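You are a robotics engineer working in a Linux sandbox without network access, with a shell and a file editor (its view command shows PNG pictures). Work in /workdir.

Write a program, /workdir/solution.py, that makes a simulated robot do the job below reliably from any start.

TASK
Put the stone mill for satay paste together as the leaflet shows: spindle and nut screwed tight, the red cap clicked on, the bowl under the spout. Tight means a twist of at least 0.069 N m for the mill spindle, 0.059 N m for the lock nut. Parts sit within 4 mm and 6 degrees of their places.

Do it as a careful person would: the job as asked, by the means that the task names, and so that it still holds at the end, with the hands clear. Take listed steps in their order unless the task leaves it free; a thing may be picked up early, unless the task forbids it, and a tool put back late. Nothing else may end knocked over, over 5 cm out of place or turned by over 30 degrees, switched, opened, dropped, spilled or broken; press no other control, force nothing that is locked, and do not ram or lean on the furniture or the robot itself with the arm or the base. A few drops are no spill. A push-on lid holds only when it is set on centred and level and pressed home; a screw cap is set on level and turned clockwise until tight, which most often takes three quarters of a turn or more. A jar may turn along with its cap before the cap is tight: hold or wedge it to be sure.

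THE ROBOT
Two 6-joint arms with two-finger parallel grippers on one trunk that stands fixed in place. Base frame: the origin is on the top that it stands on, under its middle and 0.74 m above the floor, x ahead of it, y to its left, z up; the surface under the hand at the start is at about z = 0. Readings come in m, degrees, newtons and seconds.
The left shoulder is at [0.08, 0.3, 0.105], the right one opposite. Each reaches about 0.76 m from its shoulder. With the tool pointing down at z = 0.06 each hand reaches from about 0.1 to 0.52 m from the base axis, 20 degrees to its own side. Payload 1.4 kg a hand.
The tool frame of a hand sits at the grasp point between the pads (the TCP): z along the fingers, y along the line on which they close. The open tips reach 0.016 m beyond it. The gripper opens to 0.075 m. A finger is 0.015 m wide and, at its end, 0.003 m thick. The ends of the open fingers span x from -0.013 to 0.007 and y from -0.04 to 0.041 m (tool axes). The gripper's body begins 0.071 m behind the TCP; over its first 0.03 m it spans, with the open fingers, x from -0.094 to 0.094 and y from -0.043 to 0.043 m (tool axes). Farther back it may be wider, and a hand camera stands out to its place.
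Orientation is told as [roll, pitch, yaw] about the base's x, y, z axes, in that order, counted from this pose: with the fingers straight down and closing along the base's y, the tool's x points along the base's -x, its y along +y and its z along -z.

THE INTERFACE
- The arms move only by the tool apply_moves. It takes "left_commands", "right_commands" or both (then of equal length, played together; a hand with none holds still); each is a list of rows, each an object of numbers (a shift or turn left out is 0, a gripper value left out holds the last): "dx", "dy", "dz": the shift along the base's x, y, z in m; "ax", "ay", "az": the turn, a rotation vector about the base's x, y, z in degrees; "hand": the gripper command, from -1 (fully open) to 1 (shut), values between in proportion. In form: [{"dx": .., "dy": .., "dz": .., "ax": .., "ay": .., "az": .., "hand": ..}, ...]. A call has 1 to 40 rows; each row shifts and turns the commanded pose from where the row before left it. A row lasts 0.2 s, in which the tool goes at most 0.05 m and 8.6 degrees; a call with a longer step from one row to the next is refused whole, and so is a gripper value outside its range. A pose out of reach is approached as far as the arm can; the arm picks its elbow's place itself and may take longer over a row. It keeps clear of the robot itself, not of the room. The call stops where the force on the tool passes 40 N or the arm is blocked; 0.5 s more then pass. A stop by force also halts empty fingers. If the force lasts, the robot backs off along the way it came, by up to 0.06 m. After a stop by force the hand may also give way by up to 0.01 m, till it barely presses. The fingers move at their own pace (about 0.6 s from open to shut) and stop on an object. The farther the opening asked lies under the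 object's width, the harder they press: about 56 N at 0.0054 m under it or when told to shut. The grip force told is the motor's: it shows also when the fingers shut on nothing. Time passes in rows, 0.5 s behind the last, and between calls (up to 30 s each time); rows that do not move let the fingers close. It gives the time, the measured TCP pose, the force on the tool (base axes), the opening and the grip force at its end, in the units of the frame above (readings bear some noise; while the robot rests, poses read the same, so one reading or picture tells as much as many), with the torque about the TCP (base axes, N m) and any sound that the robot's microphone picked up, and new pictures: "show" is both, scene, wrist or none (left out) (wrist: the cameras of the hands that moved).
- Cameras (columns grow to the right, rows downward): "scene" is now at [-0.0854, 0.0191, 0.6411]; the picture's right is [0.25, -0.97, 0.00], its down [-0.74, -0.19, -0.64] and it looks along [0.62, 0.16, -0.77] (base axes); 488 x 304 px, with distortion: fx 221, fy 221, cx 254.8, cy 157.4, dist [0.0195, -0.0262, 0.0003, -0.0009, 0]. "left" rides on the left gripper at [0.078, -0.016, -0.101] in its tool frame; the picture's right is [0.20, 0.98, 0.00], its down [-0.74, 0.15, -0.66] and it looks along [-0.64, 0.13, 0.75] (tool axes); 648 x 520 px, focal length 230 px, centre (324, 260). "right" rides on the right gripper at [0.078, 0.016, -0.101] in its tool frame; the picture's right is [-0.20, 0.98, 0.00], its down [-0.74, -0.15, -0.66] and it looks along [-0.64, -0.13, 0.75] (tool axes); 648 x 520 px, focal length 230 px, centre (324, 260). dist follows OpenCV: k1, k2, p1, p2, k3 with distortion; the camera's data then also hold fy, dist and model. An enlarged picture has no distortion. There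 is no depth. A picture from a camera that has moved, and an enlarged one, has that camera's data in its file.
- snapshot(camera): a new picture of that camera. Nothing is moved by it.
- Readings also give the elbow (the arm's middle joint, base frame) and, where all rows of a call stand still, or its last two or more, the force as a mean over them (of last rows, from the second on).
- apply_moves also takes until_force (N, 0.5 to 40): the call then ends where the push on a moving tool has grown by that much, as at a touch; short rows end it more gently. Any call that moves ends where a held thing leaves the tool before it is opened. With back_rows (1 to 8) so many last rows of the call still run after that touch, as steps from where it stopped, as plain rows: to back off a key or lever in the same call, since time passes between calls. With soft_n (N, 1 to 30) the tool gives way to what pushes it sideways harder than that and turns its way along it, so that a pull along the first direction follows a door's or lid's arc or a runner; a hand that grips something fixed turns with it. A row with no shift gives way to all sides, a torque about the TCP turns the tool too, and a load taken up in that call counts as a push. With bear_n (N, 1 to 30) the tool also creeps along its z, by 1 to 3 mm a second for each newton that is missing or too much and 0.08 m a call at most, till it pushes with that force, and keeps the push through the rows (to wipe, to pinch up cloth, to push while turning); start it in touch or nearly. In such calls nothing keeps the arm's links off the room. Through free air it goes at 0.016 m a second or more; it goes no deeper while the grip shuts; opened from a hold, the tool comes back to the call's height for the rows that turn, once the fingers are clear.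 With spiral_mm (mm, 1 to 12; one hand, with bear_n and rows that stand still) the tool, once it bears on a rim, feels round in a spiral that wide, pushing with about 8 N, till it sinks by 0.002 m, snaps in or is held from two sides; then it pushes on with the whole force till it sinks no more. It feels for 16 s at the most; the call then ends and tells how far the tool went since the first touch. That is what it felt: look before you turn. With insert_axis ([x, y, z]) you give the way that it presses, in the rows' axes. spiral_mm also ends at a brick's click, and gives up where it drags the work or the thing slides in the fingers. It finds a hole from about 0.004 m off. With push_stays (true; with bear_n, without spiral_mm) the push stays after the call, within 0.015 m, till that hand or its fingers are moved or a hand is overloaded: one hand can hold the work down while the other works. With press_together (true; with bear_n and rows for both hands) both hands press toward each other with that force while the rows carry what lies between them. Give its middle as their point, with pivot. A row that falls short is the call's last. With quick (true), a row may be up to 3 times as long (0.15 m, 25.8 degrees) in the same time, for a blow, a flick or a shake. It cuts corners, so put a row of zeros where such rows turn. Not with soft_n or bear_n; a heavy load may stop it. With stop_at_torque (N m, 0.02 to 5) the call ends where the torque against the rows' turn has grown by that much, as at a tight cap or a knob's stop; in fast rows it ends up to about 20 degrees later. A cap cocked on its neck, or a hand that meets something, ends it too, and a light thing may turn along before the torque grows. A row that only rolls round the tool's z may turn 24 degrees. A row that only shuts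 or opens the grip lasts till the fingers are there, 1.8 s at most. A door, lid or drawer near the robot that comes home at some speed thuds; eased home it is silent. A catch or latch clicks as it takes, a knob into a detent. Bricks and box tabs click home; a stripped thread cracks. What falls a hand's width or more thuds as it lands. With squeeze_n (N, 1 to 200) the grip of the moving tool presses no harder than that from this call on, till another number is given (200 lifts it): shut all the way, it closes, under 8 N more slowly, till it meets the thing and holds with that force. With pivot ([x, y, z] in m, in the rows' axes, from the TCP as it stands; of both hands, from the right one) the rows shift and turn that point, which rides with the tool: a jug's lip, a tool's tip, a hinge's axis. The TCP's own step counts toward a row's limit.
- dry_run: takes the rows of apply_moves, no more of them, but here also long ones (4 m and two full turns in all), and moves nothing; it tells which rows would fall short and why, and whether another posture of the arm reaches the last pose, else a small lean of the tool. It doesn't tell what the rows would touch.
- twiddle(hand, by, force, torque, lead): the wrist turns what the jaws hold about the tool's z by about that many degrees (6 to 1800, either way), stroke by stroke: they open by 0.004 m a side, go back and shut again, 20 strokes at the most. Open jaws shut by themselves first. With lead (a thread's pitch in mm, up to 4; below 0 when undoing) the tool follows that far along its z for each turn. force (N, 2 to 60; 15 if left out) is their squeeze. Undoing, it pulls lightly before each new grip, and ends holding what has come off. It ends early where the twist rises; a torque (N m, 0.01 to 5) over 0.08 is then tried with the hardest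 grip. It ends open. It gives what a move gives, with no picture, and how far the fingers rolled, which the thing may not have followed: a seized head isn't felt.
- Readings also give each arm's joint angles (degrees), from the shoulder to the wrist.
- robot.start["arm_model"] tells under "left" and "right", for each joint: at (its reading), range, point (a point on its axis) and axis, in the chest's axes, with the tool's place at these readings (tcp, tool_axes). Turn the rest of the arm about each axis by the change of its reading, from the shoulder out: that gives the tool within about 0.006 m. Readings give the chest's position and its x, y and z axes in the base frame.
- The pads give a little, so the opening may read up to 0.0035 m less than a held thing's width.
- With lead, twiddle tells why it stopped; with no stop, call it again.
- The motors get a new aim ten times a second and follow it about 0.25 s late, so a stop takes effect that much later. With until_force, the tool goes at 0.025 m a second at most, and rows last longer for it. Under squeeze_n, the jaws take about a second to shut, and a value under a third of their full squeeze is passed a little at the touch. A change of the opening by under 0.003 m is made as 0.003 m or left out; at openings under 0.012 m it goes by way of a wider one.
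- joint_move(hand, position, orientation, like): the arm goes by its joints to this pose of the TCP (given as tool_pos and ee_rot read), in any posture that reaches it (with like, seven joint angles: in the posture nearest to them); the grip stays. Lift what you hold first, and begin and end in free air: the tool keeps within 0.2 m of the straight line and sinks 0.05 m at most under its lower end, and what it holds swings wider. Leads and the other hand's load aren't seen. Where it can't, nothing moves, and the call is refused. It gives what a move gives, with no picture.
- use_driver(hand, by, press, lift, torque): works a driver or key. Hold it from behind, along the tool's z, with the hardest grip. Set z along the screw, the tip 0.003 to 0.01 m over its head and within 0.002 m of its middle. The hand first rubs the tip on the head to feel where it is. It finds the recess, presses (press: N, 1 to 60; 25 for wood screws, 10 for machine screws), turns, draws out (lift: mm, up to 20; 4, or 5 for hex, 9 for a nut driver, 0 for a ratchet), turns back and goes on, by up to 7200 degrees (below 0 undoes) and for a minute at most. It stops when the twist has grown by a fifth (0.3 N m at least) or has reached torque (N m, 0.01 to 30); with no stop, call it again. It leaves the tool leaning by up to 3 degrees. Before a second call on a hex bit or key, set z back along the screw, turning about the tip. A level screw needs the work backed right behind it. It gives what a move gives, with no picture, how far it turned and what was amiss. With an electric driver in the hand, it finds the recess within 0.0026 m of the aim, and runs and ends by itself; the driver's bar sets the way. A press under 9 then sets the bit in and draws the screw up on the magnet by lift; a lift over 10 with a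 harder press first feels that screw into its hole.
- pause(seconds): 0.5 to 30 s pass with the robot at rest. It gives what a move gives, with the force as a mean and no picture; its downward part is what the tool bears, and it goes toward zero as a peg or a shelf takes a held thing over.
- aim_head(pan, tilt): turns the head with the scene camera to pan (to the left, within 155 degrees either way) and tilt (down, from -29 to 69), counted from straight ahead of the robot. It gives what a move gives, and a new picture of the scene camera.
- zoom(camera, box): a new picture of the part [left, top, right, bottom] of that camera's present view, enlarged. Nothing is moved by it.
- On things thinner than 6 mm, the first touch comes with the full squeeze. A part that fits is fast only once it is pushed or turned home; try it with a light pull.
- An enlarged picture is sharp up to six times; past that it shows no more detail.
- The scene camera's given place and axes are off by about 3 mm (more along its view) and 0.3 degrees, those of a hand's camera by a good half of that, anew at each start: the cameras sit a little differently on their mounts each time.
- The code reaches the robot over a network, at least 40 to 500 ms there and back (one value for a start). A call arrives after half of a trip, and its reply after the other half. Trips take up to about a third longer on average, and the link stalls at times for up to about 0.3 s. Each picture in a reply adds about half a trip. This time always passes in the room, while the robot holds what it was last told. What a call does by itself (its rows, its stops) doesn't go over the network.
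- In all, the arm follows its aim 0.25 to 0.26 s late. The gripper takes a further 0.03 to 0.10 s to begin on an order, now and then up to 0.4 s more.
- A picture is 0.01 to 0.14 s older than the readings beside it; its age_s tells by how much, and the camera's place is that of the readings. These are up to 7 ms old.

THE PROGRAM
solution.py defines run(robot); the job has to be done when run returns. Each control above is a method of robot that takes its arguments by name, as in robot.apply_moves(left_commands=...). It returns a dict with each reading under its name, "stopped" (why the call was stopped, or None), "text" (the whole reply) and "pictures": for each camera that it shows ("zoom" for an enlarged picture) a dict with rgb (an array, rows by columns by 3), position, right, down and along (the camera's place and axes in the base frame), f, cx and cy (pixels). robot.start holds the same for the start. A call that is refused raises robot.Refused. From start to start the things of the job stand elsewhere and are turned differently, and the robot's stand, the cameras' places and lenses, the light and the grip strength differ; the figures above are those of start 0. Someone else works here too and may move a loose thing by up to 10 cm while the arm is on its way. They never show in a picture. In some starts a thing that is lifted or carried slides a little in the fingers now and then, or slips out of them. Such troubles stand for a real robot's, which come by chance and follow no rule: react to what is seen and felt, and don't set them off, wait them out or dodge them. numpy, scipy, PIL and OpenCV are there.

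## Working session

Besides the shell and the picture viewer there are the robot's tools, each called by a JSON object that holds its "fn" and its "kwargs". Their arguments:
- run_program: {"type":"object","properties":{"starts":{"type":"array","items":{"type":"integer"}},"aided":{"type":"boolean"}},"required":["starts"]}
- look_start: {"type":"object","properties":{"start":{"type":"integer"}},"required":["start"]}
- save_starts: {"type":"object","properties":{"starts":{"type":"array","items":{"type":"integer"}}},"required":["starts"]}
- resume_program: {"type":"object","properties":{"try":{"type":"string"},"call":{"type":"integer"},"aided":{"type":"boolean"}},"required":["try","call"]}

Start 0 reads:
clock: 0.0
left_tool_pos: [0.3985, 0.2966, 0.1093]
left_ee_rot: [-0.2, 1.2, 0.0]
left_contact_force: [-0.3, 0.3, 0.0]
left_moment: [-0.03, 0.02, -0.01]
left_opening: 0.0751
left_gripper_force: 0.1
left_joint angles: [0.4, 25.9, 0.0, 76.5, 78.8, 89.8, 0.4]
left_elbow: [0.195, 0.2989, 0.3431]
right_tool_pos: [0.3975, -0.2966, 0.1176]
right_ee_rot: [0.2, 2.0, 0.1]
right_contact_force: [0.2, -0.5, 0.7]
right_moment: [0.01, 0.0, -0.01]
right_opening: 0.0751
right_gripper_force: 0.0
right_joint angles: [0.4, 26.6, 0.0, 73.7, 81.7, 89.8, 0.3]
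right_elbow: [0.1979, -0.2991, 0.3408]
chest position: [-0.0001, 0.0, 0.1049]
chest axes: [[1.0, 0.0, 0.0], [0.0, 1.0, 0.0], [0.0, 0.0, 1.0]]
head pan, tilt: [14.4, 50.0]
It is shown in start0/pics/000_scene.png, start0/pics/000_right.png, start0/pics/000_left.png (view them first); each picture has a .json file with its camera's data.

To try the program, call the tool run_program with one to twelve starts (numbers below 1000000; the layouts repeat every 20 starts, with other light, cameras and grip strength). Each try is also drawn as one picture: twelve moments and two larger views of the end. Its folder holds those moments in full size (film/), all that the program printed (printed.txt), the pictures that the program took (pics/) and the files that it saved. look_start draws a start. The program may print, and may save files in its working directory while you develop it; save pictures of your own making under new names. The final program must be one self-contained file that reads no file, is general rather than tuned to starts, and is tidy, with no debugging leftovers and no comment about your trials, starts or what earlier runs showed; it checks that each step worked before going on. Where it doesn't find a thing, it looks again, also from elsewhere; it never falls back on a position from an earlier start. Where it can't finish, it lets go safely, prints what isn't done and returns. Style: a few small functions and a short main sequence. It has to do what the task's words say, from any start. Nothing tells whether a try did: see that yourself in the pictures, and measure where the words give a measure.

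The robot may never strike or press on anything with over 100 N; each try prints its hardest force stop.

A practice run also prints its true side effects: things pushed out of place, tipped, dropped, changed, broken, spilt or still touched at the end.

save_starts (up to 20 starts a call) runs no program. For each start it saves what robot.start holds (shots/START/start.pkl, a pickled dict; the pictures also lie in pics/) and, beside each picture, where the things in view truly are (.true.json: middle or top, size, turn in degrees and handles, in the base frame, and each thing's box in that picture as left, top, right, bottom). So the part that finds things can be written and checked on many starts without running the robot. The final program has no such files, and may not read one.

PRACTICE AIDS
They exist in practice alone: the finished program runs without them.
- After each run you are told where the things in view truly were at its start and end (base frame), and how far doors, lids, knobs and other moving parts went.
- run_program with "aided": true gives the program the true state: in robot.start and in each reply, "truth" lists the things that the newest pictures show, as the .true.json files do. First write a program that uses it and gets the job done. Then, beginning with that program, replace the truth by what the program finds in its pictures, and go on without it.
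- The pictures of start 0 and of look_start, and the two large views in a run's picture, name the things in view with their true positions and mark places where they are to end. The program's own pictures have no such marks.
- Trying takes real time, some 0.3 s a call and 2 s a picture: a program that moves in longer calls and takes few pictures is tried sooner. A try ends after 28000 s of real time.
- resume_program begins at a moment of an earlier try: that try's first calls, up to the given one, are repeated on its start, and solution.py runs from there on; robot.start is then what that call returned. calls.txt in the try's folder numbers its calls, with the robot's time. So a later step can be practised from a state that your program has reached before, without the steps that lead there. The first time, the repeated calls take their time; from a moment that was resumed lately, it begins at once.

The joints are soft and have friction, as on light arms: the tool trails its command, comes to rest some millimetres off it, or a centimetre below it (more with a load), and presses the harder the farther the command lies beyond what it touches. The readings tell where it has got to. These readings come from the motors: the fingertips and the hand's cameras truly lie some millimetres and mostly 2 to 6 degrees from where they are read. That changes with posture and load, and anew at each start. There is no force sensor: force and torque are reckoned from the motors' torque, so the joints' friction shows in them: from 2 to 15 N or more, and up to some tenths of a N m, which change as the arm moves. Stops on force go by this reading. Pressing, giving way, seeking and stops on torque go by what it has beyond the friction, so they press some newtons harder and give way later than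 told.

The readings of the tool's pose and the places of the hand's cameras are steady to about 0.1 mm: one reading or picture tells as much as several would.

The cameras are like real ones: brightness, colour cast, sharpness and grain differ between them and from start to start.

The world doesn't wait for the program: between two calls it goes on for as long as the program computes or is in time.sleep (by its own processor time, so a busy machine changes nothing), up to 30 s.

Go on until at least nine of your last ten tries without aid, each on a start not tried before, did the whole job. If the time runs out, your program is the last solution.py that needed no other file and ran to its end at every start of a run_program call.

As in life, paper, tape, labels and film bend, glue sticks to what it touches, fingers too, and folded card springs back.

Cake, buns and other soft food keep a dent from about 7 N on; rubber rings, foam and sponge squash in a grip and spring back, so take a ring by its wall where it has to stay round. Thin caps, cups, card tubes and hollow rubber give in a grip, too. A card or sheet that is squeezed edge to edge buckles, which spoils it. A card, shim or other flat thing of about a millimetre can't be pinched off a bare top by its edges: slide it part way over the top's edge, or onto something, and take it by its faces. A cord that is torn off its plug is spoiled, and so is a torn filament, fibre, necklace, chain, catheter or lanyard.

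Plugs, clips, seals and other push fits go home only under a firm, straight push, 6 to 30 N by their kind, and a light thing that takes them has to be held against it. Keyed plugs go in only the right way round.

```bash
cd /workdir; ls -laR . | head -50; cat start0/pics/*.json; nproc; free -g; python3 -c "import sys; print(sys.version)"; pip list 2>/dev/null
```

```text
.:
total 16
drwxr-xr-x  4 agent agent 4096 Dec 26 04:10 .
drwxr-xr-x 22 root  root  4096 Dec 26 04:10 ..
drwxr-xr-x  2 agent agent 4096 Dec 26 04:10 pics
drwxr-xr-x  3 agent agent 4096 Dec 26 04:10 start0

./pics:
total 8
drwxr-xr-x 2 agent agent 4096 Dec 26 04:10 .
drwxr-xr-x 4 agent agent 4096 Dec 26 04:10 ..

./start0:
total 12
drwxr-xr-x 3 agent agent 4096 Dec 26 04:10 .
drwxr-xr-x 4 agent agent 4096 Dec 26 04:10 ..
drwxr-xr-x 2 agent agent 4096 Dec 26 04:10 pics

./start0/pics:
total 1096
drwxr-xr-x 2 agent agent   4096 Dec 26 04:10 .
drwxr-xr-x 3 agent agent   4096 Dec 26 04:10 ..
-rw-r--r-- 1 agent agent    196 Jan  1  1970 000_left.json
-rw-r--r-- 1 agent agent 412140 Jan  1  1970 000_left.png
-rw-r--r-- 1 agent agent    199 Jan  1  1970 000_right.json
-rw-r--r-- 1 agent agent 459424 Jan  1  1970 000_right.png
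-rw-r--r-- 1 agent agent    278 Jan  1  1970 000_scene.json
-rw-r--r-- 1 agent agent 221765 Jan  1  1970 000_scene.png
{"position": [0.3224, 0.2813, 0.2111], "right": [-0.2016, 0.9795, -0.001], "down": [0.7524, 0.1554, 0.64], "along": [0.6271, 0.1283, -0.7684], "f": 230.2, "cx": 324.0, "cy": 260.0, "age_s": 0.035}{"position": [0.3239, -0.2821, 0.222], "right": [0.2025, 0.9793, -0.005], "down": [0.7614, -0.1542, 0.6297], "along": [0.6158, -0.1312, -0.7768], "f": 230.2, "cx": 324.0, "cy": 260.0, "age_s": 0.018}{"position": [-0.0854, 0.0191, 0.6411], "right": [0.2481, -0.9687, 0.0], "down": [-0.7423, -0.1901, -0.6426], "along": [0.6225, 0.1594, -0.7662], "f": 221.0, "cx": 254.8, "cy": 157.4, "fy": 221.0, "dist": [0.0195, -0.0262, 0.0003, -0.0009, 0], "model": "radial", "age_s": 0.028}2
               total        used        free      shared  buff/cache   available
Mem:               3           0           3           0           0           3
Swap:              0           0           0
3.13.15 (main, Aug  5 2026, 12:25:43) [GCC 15.3.0]
```

View /workdir/start0/pics/000_scene.png

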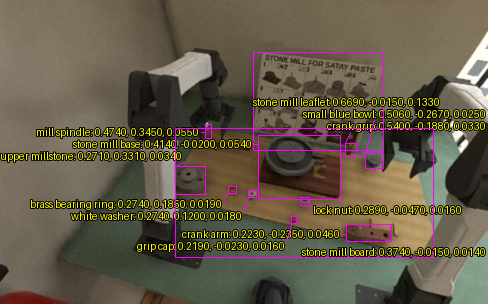

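View /workdir/start0/pics/000_right.png

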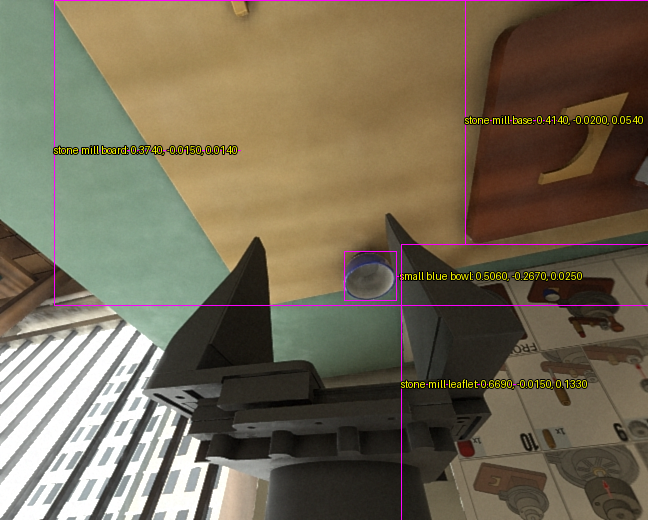

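View /workdir/start0/pics/000_left.png

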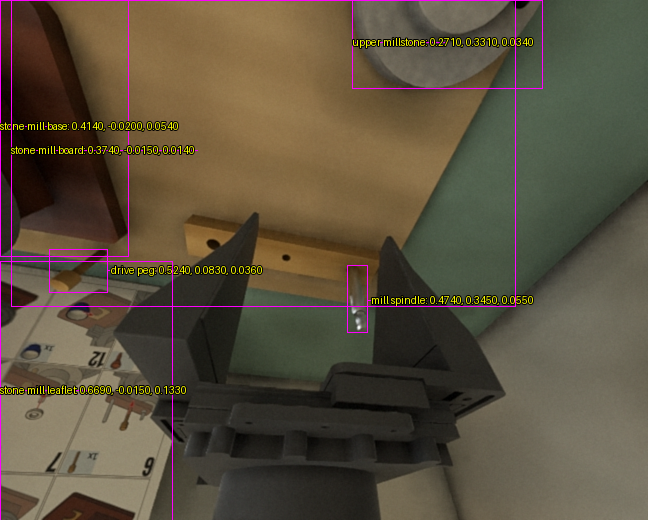

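{"fn": "save_starts", "kwargs": {"starts": [0,1,2,3,4,5,6,7,8,9,10,11,12,13,14,15,16,17,18,19]}}

```text
shots/0: start.pkl, pics/000_scene.true.json, pics/000_right.true.json, pics/000_left.true.json
shots/1: start.pkl, pics/000_scene.true.json, pics/000_right.true.json, pics/000_left.true.json
shots/2: start.pkl, pics/000_scene.true.json, pics/000_right.true.json, pics/000_left.true.json
shots/3: start.pkl, pics/000_scene.true.json, pics/000_right.true.json, pics/000_left.true.json
shots/4: start.pkl, pics/000_scene.true.json, pics/000_right.true.json, pics/000_left.true.json
shots/5: start.pkl, pics/000_scene.true.json, pics/000_right.true.json, pics/000_left.true.json
shots/6: start.pkl, pics/000_scene.true.json, pics/000_right.true.json, pics/000_left.true.json
shots/7: start.pkl, pics/000_scene.true.json, pics/000_right.true.json, pics/000_left.true.json
shots/8: start.pkl, pics/000_scene.true.json, pics/000_right.true.json, pics/000_left.true.json
shots/9: start.pkl, pics/000_scene.true.json, pics/000_right.true.json, pics/000_left.true.json
shots/10: start.pkl, pics/000_scene.true.json, pics/000_right.true.json, pics/000_left.true.json
shots/11: start.pkl, pics/000_scene.true.json, pics/000_right.true.json, pics/000_left.true.json
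shots/12: start.pkl, pics/000_scene.true.json, pics/000_right.true.json, pics/000_left.true.json
shots/13: start.pkl, pics/000_scene.true.json, pics/000_right.true.json, pics/000_left.true.json
shots/14: start.pkl, pics/000_scene.true.json, pics/000_right.true.json, pics/000_left.true.json
shots/15: start.pkl, pics/000_scene.true.json, pics/000_right.true.json, pics/000_left.true.json
shots/16: start.pkl, pics/000_scene.true.json, pics/000_right.true.json, pics/000_left.true.json
shots/17: start.pkl, pics/000_scene.true.json, pics/000_right.true.json, pics/000_left.true.json
shots/18: start.pkl, pics/000_scene.true.json, pics/000_right.true.json, pics/000_left.true.json
shots/19: start.pkl, pics/000_scene.true.json, pics/000_right.true.json, pics/000_left.true.json
```

```bash
cd /workdir; cat > solution.py <<'EOF'
import numpy as np, pickle
from PIL import Image
def run(robot):
    print(robot.start.keys())
    print(robot.start['text'])
    print(robot.start['arm_model'])
    print(robot.start.get('truth'))
    print([a for a in dir(robot) if not a.startswith('_')])
    r = robot.aim_head(pan=0, tilt=35)
    print(r['text'])
    for box in ([170,70,330,170],[170,70,255,125],[245,70,330,125],[170,115,255,170],[245,115,330,170]):
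        r = robot.zoom(camera='scene', box=box)
        print(r['text'], r['pictures']['zoom']['rgb'].shape)
EOF
```

```text
(no output)
```

{"fn": "run_program", "kwargs": {"starts": [0], "aided": true}}

```text
start 0: the program ran to its end; ended at 6 s after 6 calls; force stops 0; side effects: none; picture: runs/002_start0/film.png
truly, at the start (base frame, m): brass bearing ring middle [0.274, 0.185, 0.019], turned -90.0 degrees; upper millstone middle [0.271, 0.331, 0.034], turned 87.0 degrees; crank arm middle [0.223, -0.235, 0.046], turned 95.0 degrees; drive peg middle [0.524, 0.083, 0.036], turned -42.0 degrees; white washer middle [0.274, 0.12, 0.018], turned -90.0 degrees; crank grip middle [0.54, -0.188, 0.033], turned 148.0 degrees; small blue bowl middle [0.506, -0.267, 0.025], turned 49.0 degrees; mill spindle middle [0.474, 0.345, 0.055], turned -90.0 degrees; lock nut middle [0.289, -0.047, 0.016], turned -33.0 degrees; grip cap middle [0.219, -0.023, 0.016], turned -5.0 degrees; stone mill base middle [0.414, -0.02, 0.054], turned -90.0 degrees; stone mill board middle [0.374, -0.015, 0.014], turned -90.0 degrees; stone mill leaflet middle [0.669, -0.015, 0.133], turned -90.0 degrees
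truly, at the end (base frame, m): brass bearing ring middle [0.274, 0.185, 0.019], turned -90.0 degrees; upper millstone middle [0.271, 0.331, 0.034], turned 87.0 degrees; crank arm middle [0.223, -0.235, 0.046], turned 95.0 degrees; drive peg middle [0.524, 0.083, 0.036], turned -42.0 degrees; white washer middle [0.274, 0.12, 0.018], turned -90.0 degrees; crank grip middle [0.54, -0.188, 0.033], turned 148.0 degrees; small blue bowl middle [0.506, -0.267, 0.025], turned 49.0 degrees; mill spindle middle [0.474, 0.345, 0.055], turned -90.0 degrees; lock nut middle [0.289, -0.047, 0.016], turned -33.0 degrees; grip cap middle [0.219, -0.023, 0.016], turned -5.0 degrees; stone mill base middle [0.414, -0.02, 0.054], turned -90.0 degrees; stone mill board middle [0.374, -0.015, 0.014], turned -90.0 degrees; stone mill leaflet middle [0.669, -0.015, 0.133], turned -90.0 degrees
': [0.009, 0.083]}, {'name': 'drive peg', 'centre': [0.524, 0.083, 0.036], 'size': [0.016, 0.016, 0.053], 'yaw': -42.0, 'tilt': 0, 'foot_top_z': [0.009, 0.062]}, {'name': 'white washer', 'centre': [0.274, 0.12, 0.018], 'size': [0.025, 0.025, 0.004], 'yaw': -90.0, 'tilt': 0, 'foot_top_z': [0.016, 0.02]}, {'name': 'crank grip', 'centre': [0.54, -0.188, 0.033], 'size': [0.024, 0.024, 0.048], 'yaw': 148.0, 'tilt': 0, 'foot_top_z': [0.009, 0.057]}, {'name': 'small blue bowl', 'centre': [0.506, -0.267, 0.025], 'size': [0.056, 0.056, 0.032], 'yaw': 49.0, 'tilt': 0, 'foot_top_z': [0.009, 0.041]}, {'name': 'mill spindle', 'centre': [0.474, 0.345, 0.055], 'size': [0.012, 0.012, 0.092], 'yaw': -90.0, 'tilt': 0, 'foot_top_z': [0.009, 0.101]}, {'name': 'lock nut', 'centre': [0.289, -0.047, 0.016], 'size': [0.027, 0.027, 0.014], 'yaw': -33.0, 'tilt': 0, 'foot_top_z': [0.009, 0.023]}, {'name': 'grip cap', 'centre':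 [0.219, -0.023, 0.016], 'size': [0.018, 0.018, 0.014], 'yaw': -5.0, 'tilt': 0, 'foot_top_z': [0.009, 0.023]}, {'name': 'stone mill base', 'centre': [0.414, -0.02, 0.054], 'size': [0.27, 0.17, 0.09], 'yaw': -90.0, 'tilt': 0, 'foot_top_z': [0.009, 0.099]}, {'name': 'stone mill board', 'centre': [0.374, -0.015, 0.014], 'size': [0.82, 0.34, 0.027], 'yaw': -90.0, 'tilt': 0, 'foot_top_z': [0.0, 0.027]}, {'name': 'stone mill leaflet', 'centre': [0.669, -0.015, 0.133], 'size': [0.42, 0.193, 0.265], 'yaw': -90.0, 'tilt': 0, 'foot_top_z': [0.0, 0.265]}]
['Refused', 'start']
clock: 1.4
left_tool_pos: [0.3986, 0.2963, 0.1092]
left_ee_rot: [-0.2, 1.2, -0.1]
left_contact_force: [0.1, -0.3, -1.3]
left_moment: [-0.04, -0.03, -0.05]
left_opening: 0.0751
left_gripper_force: 0.0
left_joint angles: [0.5, 25.9, 0.0, 76.5, 78.8, 89.8, 0.4]
left_elbow: [0.195, 0.2989, 0.3431]
right_tool_pos: [0.3976, -0.2965, 0.1175]
right_ee_rot: [0.2, 2.0, 0.1]
right_contact_force: [-0.6, 0.9, -0.5]
right_moment: [0.0, 0.01, 0.02]
right_opening: 0.0751
right_gripper_force: 0.0
right_joint angles: [0.4, 26.6, 0.0, 73.7, 81.7, 89.8, 0.3]
right_elbow: [0.1979, -0.2991, 0.3408]
chest position: [-0.0001, 0.0, 0.1049]
chest axes: [[1.0, 0.0, 0.0], [0.0, 1.0, 0.0], [0.0, 0.0, 1.0]]
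head pan, tilt: [0.1, 35.0]
3.06 times; it has an f, cx and cy of its own (308, 488, 3)
5.61 times; it has an f, cx and cy of its own (308, 488, 3)
5.61 times; it has an f, cx and cy of its own (308, 488, 3)
5.61 times; it has an f, cx and cy of its own (308, 488, 3)
5.61 times; it has an f, cx and cy of its own (308, 488, 3)
```

```bash
cd /workdir; ls -R runs | head -50; cat runs/002_start0/printed.txt; cat runs/002_start0/calls.txt; cat shots/0/pics/000_scene.true.json
```

```text
runs:
002_start0

runs/002_start0:
calls.txt
film
film.png
pics
printed.txt
solution.py

runs/002_start0/film:
00_0s.png
01_0s.png
02_0s.png
03_1s.png
04_1s.png
05_1s.png
06_1s.png
07_1s.png
08_1s.png
09_6s.png
10_6s.png
11_6s.png

runs/002_start0/pics:
000_left.json
000_left.png
000_right.json
000_right.png
000_scene.json
000_scene.png
001_scene.json
001_scene.png
002_zoom.json
002_zoom.png
003_zoom.json
003_zoom.png
004_zoom.json
004_zoom.png
005_zoom.json
005_zoom.png
006_zoom.json
006_zoom.png
dict_keys(['stopped', 'text', 'clock', 'left_tool_pos', 'left_ee_rot', 'left_contact_force', 'left_moment', 'left_opening', 'left_gripper_force', 'left_joint angles', 'left_elbow', 'right_tool_pos', 'right_ee_rot', 'right_contact_force', 'right_moment', 'right_opening', 'right_gripper_force', 'right_joint angles', 'right_elbow', 'chest position', 'chest axes', 'head pan, tilt', 'truth', 'pictures', 'arm_model'])
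clock: 0.0
left_tool_pos: [0.3985, 0.2966, 0.1093]
left_ee_rot: [-0.2, 1.2, 0.0]
left_contact_force: [-0.3, 0.3, 0.0]
left_moment: [-0.03, 0.02, -0.01]
left_opening: 0.0751
left_gripper_force: 0.1
left_joint angles: [0.4, 25.9, 0.0, 76.5, 78.8, 89.8, 0.4]
left_elbow: [0.195, 0.2989, 0.3431]
right_tool_pos: [0.3975, -0.2966, 0.1176]
right_ee_rot: [0.2, 2.0, 0.1]
right_contact_force: [0.2, -0.5, 0.7]
right_moment: [0.01, 0.0, -0.01]
right_opening: 0.0751
right_gripper_force: 0.0
right_joint angles: [0.4, 26.6, 0.0, 73.7, 81.7, 89.8, 0.3]
right_elbow: [0.1979, -0.2991, 0.3408]
chest position: [-0.0001, 0.0, 0.1049]
chest axes: [[1.0, 0.0, 0.0], [0.0, 1.0, 0.0], [0.0, 0.0, 1.0]]
head pan, tilt: [14.4, 50.0]
{'left': {'at': [0.42, 25.87, 0.0, 76.5, 78.8, 89.76, 0.4], 'range': [[-148.0, 173.0], [-88.0, 118.0], [0.0, 0.0], [2.0, 175.0], [-88.0, 88.0], [2.0, 178.0], [-118.0, 118.0]], 'point': [[0.06, 0.3, -0.0409], [0.08, 0.2998, 0.0], [0.08, 0.2998, 0.0], [0.1952, 0.299, 0.2376], [0.4474, 0.2971, 0.2437], [0.4853, 0.2968, 0.1689], [0.4451, 0.297, 0.1344]], 'axis': [[0.0, 0.0, -1.0], [0.0074, 1.0, 0.0], [0.0, 0.0, 0.0], [0.0074, 1.0, 0.0], [0.0074, 1.0, 0.0], [0.9998, -0.0074, -0.0205], [0.0205, 0.004, 0.9998]], 'slides': [False, False, False, False, False, False, False], 'tcp': [0.3984, 0.2965, 0.0044], 'tool_axes': [[-0.9998, 0.0004, 0.0205], [0.0003, 1.0, -0.004], [-0.0205, -0.004, -0.9998]]}, 'right': {'at': [0.37, 26.62, 0.0, 73.68, 81.72, 89.77, 0.29], 'range': [[-148.0, 173.0], [-88.0, 118.0], [0.0, 0.0], [2.0, 175.0], [-88.0, 88.0], [2.0, 178.0], [-118.0, 118.0]], 'point': [[0.06, -0.3, -0.0409], [0.08, -0.2998, 0.0], [0.08, -0.2998, 0.0], [0.1983, -0.2991, 0.236], [0.4501, -0.2975, 0.2513], [0.4869, -0.2973, 0.1759], [0.4462, -0.2974, 0.142]], 'axis': [[0.0, 0.0, 1.0],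 [-0.0064, 1.0, 0.0], [0.0, 0.0, 0.0], [-0.0064, 1.0, 0.0], [-0.0064, 1.0, 0.0], [-0.9994, -0.0064, 0.0353], [-0.0353, 0.0038, -0.9994]], 'slides': [False, False, False, False, False, False, False], 'tcp': [0.3976, -0.2969, 0.0127], 'tool_axes': [[-0.9994, -0.0014, 0.0353], [-0.0012, 1.0, 0.0039], [-0.0353, 0.0038, -0.9994]]}}
[{'name': 'brass bearing ring', 'centre': [0.274, 0.185, 0.019], 'size': [0.026, 0.026, 0.005], 'yaw': -90.0, 'tilt': 0, 'foot_top_z': [0.016, 0.021]}, {'name': 'upper millstone', 'centre': [0.271, 0.331, 0.034], 'size': [0.094, 0.094, 0.049], 'yaw': 87.0, 'tilt': 0, 'foot_top_z': [0.009, 0.058]}, {'name': 'crank arm', 'centre': [0.223, -0.235, 0.046], 'size': [0.122, 0.028, 0.069], 'yaw': 95.0, 'tilt': 17, 'foot_top_z': [0.009, 0.083]}, {'name': 'drive peg', 'centre': [0.524, 0.083, 0.036], 'size': [0.016, 0.016, 0.053], 'yaw': -42.0, 'tilt': 0, 'foot_top_z': [0.009, 0.062]}, {'name': 'white washer', 'centre': [0.274, 0.12, 0.018], 'size': [0.025, 0.025, 0.004], 'yaw': -90.0, 'tilt': 0, 'foot_top_z': [0.016, 0.02]}, {'name': 'crank grip', 'centre': [0.54, -0.188, 0.033], 'size': [0.024, 0.024, 0.048], 'yaw': 148.0, 'tilt': 0, 'foot_top_z': [0.009, 0.057]}, {'name': 'small blue bowl', 'centre': [0.506, -0.267, 0.025], 'size': [0.056, 0.056, 0.032], 'yaw': 49.0, 'tilt': 0, 'foot_top_z': [0.009, 0.041]}, {'name': 'mill spindle', 'centre': [0.474, 0.345, 0.055], 'size': [0.012, 0.012, 0.092], 'yaw': -90.0, 'tilt': 0, 'foot_top_z': [0.009, 0.101]}, {'name': 'lock nut', 'centre': [0.289, -0.047, 0.016], 'size': [0.027, 0.027, 0.014], 'yaw': -33.0, 'tilt': 0, 'foot_top_z': [0.009, 0.023]}, {'name': 'grip cap', 'centre': [0.219, -0.023, 0.016], 'size': [0.018, 0.018, 0.014], 'yaw': -5.0, 'tilt': 0, 'foot_top_z': [0.009, 0.023]}, {'name': 'stone mill base',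 'centre': [0.414, -0.02, 0.054], 'size': [0.27, 0.17, 0.09], 'yaw': -90.0, 'tilt': 0, 'foot_top_z': [0.009, 0.099]}, {'name': 'stone mill board', 'centre': [0.374, -0.015, 0.014], 'size': [0.82, 0.34, 0.027], 'yaw': -90.0, 'tilt': 0, 'foot_top_z': [0.0, 0.027]}, {'name': 'stone mill leaflet', 'centre': [0.669, -0.015, 0.133], 'size': [0.42, 0.193, 0.265], 'yaw': -90.0, 'tilt': 0, 'foot_top_z': [0.0, 0.265]}]
['Refused', 'start']
clock: 1.4
left_tool_pos: [0.3986, 0.2963, 0.1092]
left_ee_rot: [-0.2, 1.2, -0.1]
left_contact_force: [0.1, -0.3, -1.3]
left_moment: [-0.04, -0.03, -0.05]
left_opening: 0.0751
left_gripper_force: 0.0
left_joint angles: [0.5, 25.9, 0.0, 76.5, 78.8, 89.8, 0.4]
left_elbow: [0.195, 0.2989, 0.3431]
right_tool_pos: [0.3976, -0.2965, 0.1175]
right_ee_rot: [0.2, 2.0, 0.1]
right_contact_force: [-0.6, 0.9, -0.5]
right_moment: [0.0, 0.01, 0.02]
right_opening: 0.0751
right_gripper_force: 0.0
right_joint angles: [0.4, 26.6, 0.0, 73.7, 81.7, 89.8, 0.3]
right_elbow: [0.1979, -0.2991, 0.3408]
chest position: [-0.0001, 0.0, 0.1049]
chest axes: [[1.0, 0.0, 0.0], [0.0, 1.0, 0.0], [0.0, 0.0, 1.0]]
head pan, tilt: [0.1, 35.0]
3.06 times; it has an f, cx and cy of its own (308, 488, 3)
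5.61 times; it has an f, cx and cy of its own (308, 488, 3)
5.61 times; it has an f, cx and cy of its own (308, 488, 3)
5.61 times; it has an f, cx and cy of its own (308, 488, 3)
5.61 times; it has an f, cx and cy of its own (308, 488, 3)
1 1.4 s aim_head
2 2.2 s zoom
3 2.9 s zoom
4 3.6 s zoom
5 4.4 s zoom
6 5.1 s zoom
{"time_s": 0.0, "things": [{"name": "brass bearing ring", "centre": [0.274, 0.185, 0.019], "size": [0.026, 0.026, 0.005], "yaw": -90.0, "tilt": 0, "foot_top_z": [0.016, 0.021], "box": [228, 186, 236, 193]}, {"name": "upper millstone", "centre": [0.271, 0.331, 0.034], "size": [0.094, 0.094, 0.049], "yaw": 87.0, "tilt": 0, "foot_top_z": [0.009, 0.058], "box": [175, 166, 205, 194]}, {"name": "crank arm", "centre": [0.223, -0.235, 0.046], "size": [0.122, 0.028, 0.069], "yaw": 95.0, "tilt": 17, "foot_top_z": [0.009, 0.083], "box": [346, 224, 391, 241]}, {"name": "drive peg", "centre": [0.524, 0.083, 0.036], "size": [0.016, 0.016, 0.053], "yaw": -42.0, "tilt": 0, "foot_top_z": [0.009, 0.062]}, {"name": "white washer", "centre": [0.274, 0.12, 0.018], "size": [0.025, 0.025, 0.004], "yaw": -90.0, "tilt": 0, "foot_top_z": [0.016, 0.02], "box": [248, 190, 256, 197]}, {"name": "crank grip", "centre": [0.54, -0.188, 0.033], "size": [0.024, 0.024, 0.048], "yaw": 148.0, "tilt": 0, "foot_top_z": [0.009, 0.057], "box": [345, 143, 356, 156]}, {"name": "small blue bowl", "centre": [0.506, -0.267, 0.025], "size": [0.056, 0.056, 0.032], "yaw": 49.0, "tilt": 0, "foot_top_z": [0.009, 0.041], "box": [365, 153, 383, 168]}, {"name": "mill spindle", "centre": [0.474, 0.345, 0.055], "size": [0.012, 0.012, 0.092], "yaw": -90.0, "tilt": 0, "foot_top_z": [0.009, 0.101], "box": [205, 124, 211, 138]}, {"name": "lock nut", "centre": [0.289, -0.047, 0.016], "size": [0.027, 0.027, 0.014], "yaw":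 -33.0, "tilt": 0, "foot_top_z": [0.009, 0.023], "box": [300, 197, 309, 205]}, {"name": "grip cap", "centre": [0.219, -0.023, 0.016], "size": [0.018, 0.018, 0.014], "yaw": -5.0, "tilt": 0, "foot_top_z": [0.009, 0.023], "box": [291, 216, 297, 223]}, {"name": "stone mill base", "centre": [0.414, -0.02, 0.054], "size": [0.27, 0.17, 0.09], "yaw": -90.0, "tilt": 0, "foot_top_z": [0.009, 0.099], "box": [258, 135, 340, 199]}, {"name": "stone mill board", "centre": [0.374, -0.015, 0.014], "size": [0.82, 0.34, 0.027], "yaw": -90.0, "tilt": 0, "foot_top_z": [0.0, 0.027], "box": [175, 128, 433, 257]}, {"name": "stone mill leaflet", "centre": [0.669, -0.015, 0.133], "size": [0.42, 0.193, 0.265], "yaw": -90.0, "tilt": 0, "foot_top_z": [0.0, 0.265], "box": [253, 52, 383, 150]}]}
```

View /workdir/runs/002_start0/film.png

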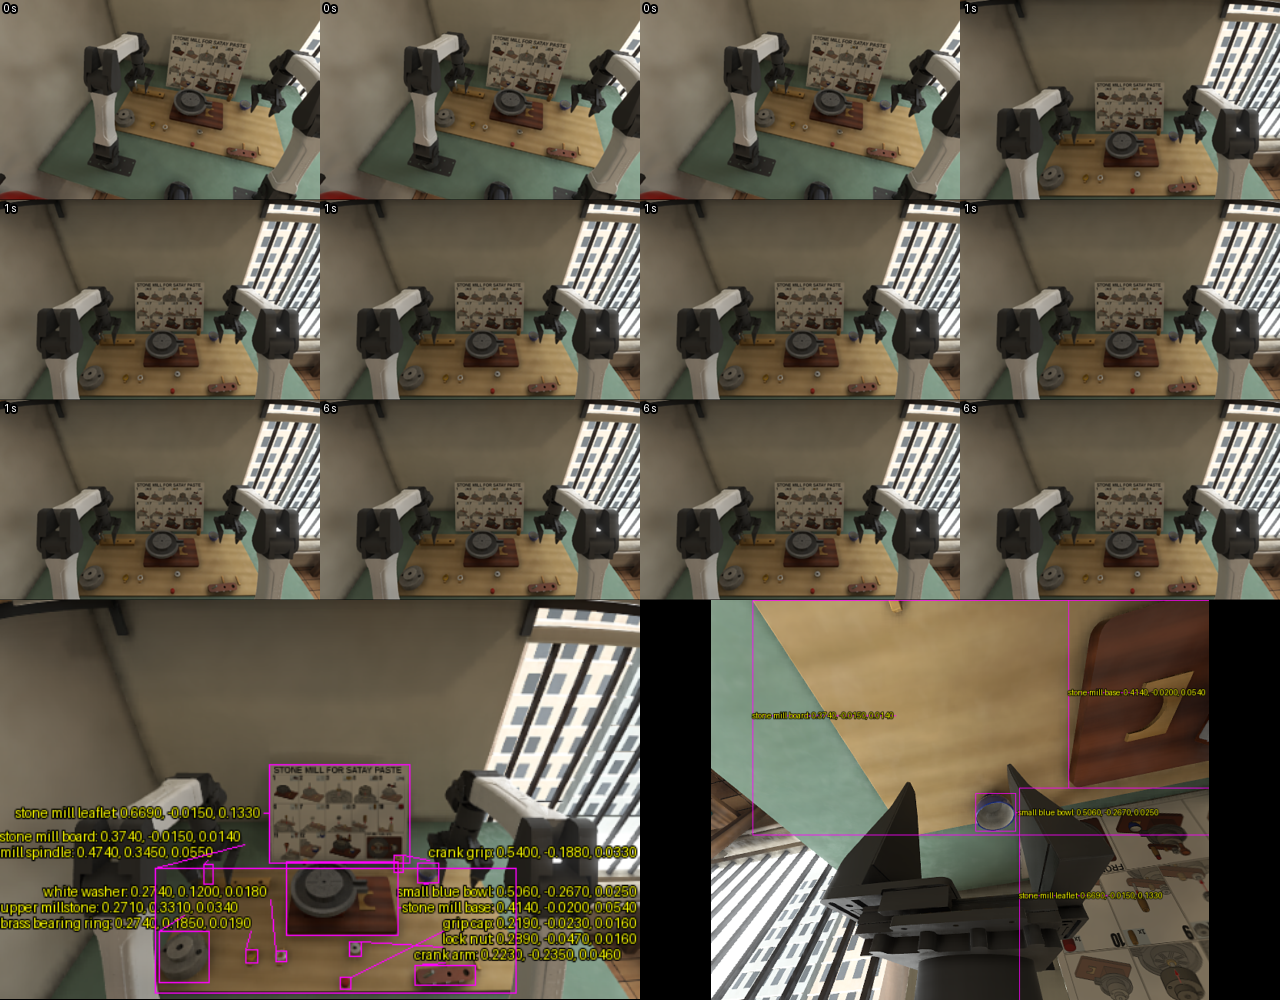

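```bash
cd /workdir; cat > solution.py <<'EOF'
import numpy as np, pickle
from PIL import Image
def run(robot):
    r = robot.aim_head(pan=0, tilt=35)
    for box in ([195,120,325,202],[200,122,260,160],[255,122,315,160],[200,160,260,198],[255,160,315,198]):
        r = robot.zoom(camera='scene', box=box)
        print(r['text'], r['pictures']['zoom']['rgb'].shape)
    r = robot.aim_head(pan=0, tilt=55)
    for box in ([210,110,310,175],[130,150,230,215],[200,160,300,225],[280,165,380,230],[130,110,230,175],[270,100,370,165]):
        r = robot.zoom(camera='scene', box=box)
        print(r['text'], r['pictures']['zoom']['rgb'].shape)
EOF
cat > mont.py <<'EOF'
import sys
from PIL import Image, ImageDraw
def mont(files, out, cols=2, scale=1.0, rot=False):
    ims=[Image.open(f).convert('RGB') for f in files]
    if rot: ims=[i.rotate(180) for i in ims]
    ims=[i.resize((int(i.width*scale),int(i.height*scale)),Image.LANCZOS) for i in ims]
    w=max(i.width for i in ims); h=max(i.height for i in ims)
    rows=(len(ims)+cols-1)//cols
    M=Image.new('RGB',(w*cols,h*rows))
    for k,(i,f) in enumerate(zip(ims,files)):
        ImageDraw.Draw(i).text((2,2),f.split('/')[-1],fill=(255,255,0))
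        M.paste(i,((k%cols)*w,(k//cols)*h))
    M.save(out)
if __name__=='__main__':
    mont(sys.argv[4:],sys.argv[1],int(sys.argv[2]),float(sys.argv[3]))
EOF
```

```text
(no output)
```

{"fn": "run_program", "kwargs": {"starts": [0]}}

```text
start 0: the program ran to its end; ended at 12 s after 13 calls; force stops 0; side effects: none; picture: runs/003_start0/film.png
truly, at the start (base frame, m): brass bearing ring middle [0.274, 0.185, 0.019], turned -90.0 degrees; upper millstone middle [0.271, 0.331, 0.034], turned 87.0 degrees; crank arm middle [0.223, -0.235, 0.046], turned 95.0 degrees; drive peg middle [0.524, 0.083, 0.036], turned -42.0 degrees; white washer middle [0.274, 0.12, 0.018], turned -90.0 degrees; crank grip middle [0.54, -0.188, 0.033], turned 148.0 degrees; small blue bowl middle [0.506, -0.267, 0.025], turned 49.0 degrees; mill spindle middle [0.474, 0.345, 0.055], turned -90.0 degrees; lock nut middle [0.289, -0.047, 0.016], turned -33.0 degrees; grip cap middle [0.219, -0.023, 0.016], turned -5.0 degrees; stone mill base middle [0.414, -0.02, 0.054], turned -90.0 degrees; stone mill board middle [0.374, -0.015, 0.014], turned -90.0 degrees; stone mill leaflet middle [0.669, -0.015, 0.133], turned -90.0 degrees
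truly, at the end (base frame, m): brass bearing ring middle [0.274, 0.185, 0.019], turned -90.0 degrees; upper millstone middle [0.271, 0.331, 0.034], turned 87.0 degrees; crank arm middle [0.223, -0.235, 0.046], turned 95.0 degrees; drive peg middle [0.524, 0.083, 0.036], turned -42.0 degrees; white washer middle [0.274, 0.12, 0.018], turned -90.0 degrees; crank grip middle [0.54, -0.188, 0.033], turned 148.0 degrees; small blue bowl middle [0.506, -0.267, 0.025], turned 49.0 degrees; mill spindle middle [0.474, 0.345, 0.055], turned -90.0 degrees; lock nut middle [0.289, -0.047, 0.016], turned -33.0 degrees; grip cap middle [0.219, -0.023, 0.016], turned -5.0 degrees; stone mill base middle [0.414, -0.02, 0.054], turned -90.0 degrees; stone mill board middle [0.374, -0.015, 0.014], turned -90.0 degrees; stone mill leaflet middle [0.669, -0.015, 0.133], turned -90.0 degrees
3.76 times; it has an f, cx and cy of its own (308, 488, 3)
8.12 times; it has an f, cx and cy of its own (308, 488, 3)
8.12 times; it has an f, cx and cy of its own (308, 488, 3)
8.10 times; it has an f, cx and cy of its own (308, 488, 3)
8.12 times; it has an f, cx and cy of its own (308, 488, 3)
4.75 times; it has an f, cx and cy of its own (308, 488, 3)
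4.75 times; it has an f, cx and cy of its own (308, 488, 3)
4.75 times; it has an f, cx and cy of its own (308, 488, 3)
4.75 times; it has an f, cx and cy of its own (308, 488, 3)
4.75 times; it has an f, cx and cy of its own (308, 488, 3)
4.75 times; it has an f, cx and cy of its own (308, 488, 3)
```

```bash
cd /workdir; P=runs/003_start0/pics; ls $P; python3 mont.py /tmp/a.png 2 1.6 $P/00[3-6]_zoom.png;  python3 mont.py /tmp/b.png 2 1.4 $P/00[89]_zoom.png $P/01*_zoom.png
```

```text
000_left.json
000_left.png
000_right.json
000_right.png
000_scene.json
000_scene.png
001_scene.json
001_scene.png
002_zoom.json
002_zoom.png
003_zoom.json
003_zoom.png
004_zoom.json
004_zoom.png
005_zoom.json
005_zoom.png
006_zoom.json
006_zoom.png
007_scene.json
007_scene.png
008_zoom.json
008_zoom.png
009_zoom.json
009_zoom.png
010_zoom.json
010_zoom.png
011_zoom.json
011_zoom.png
012_zoom.json
012_zoom.png
013_zoom.json
013_zoom.png
```

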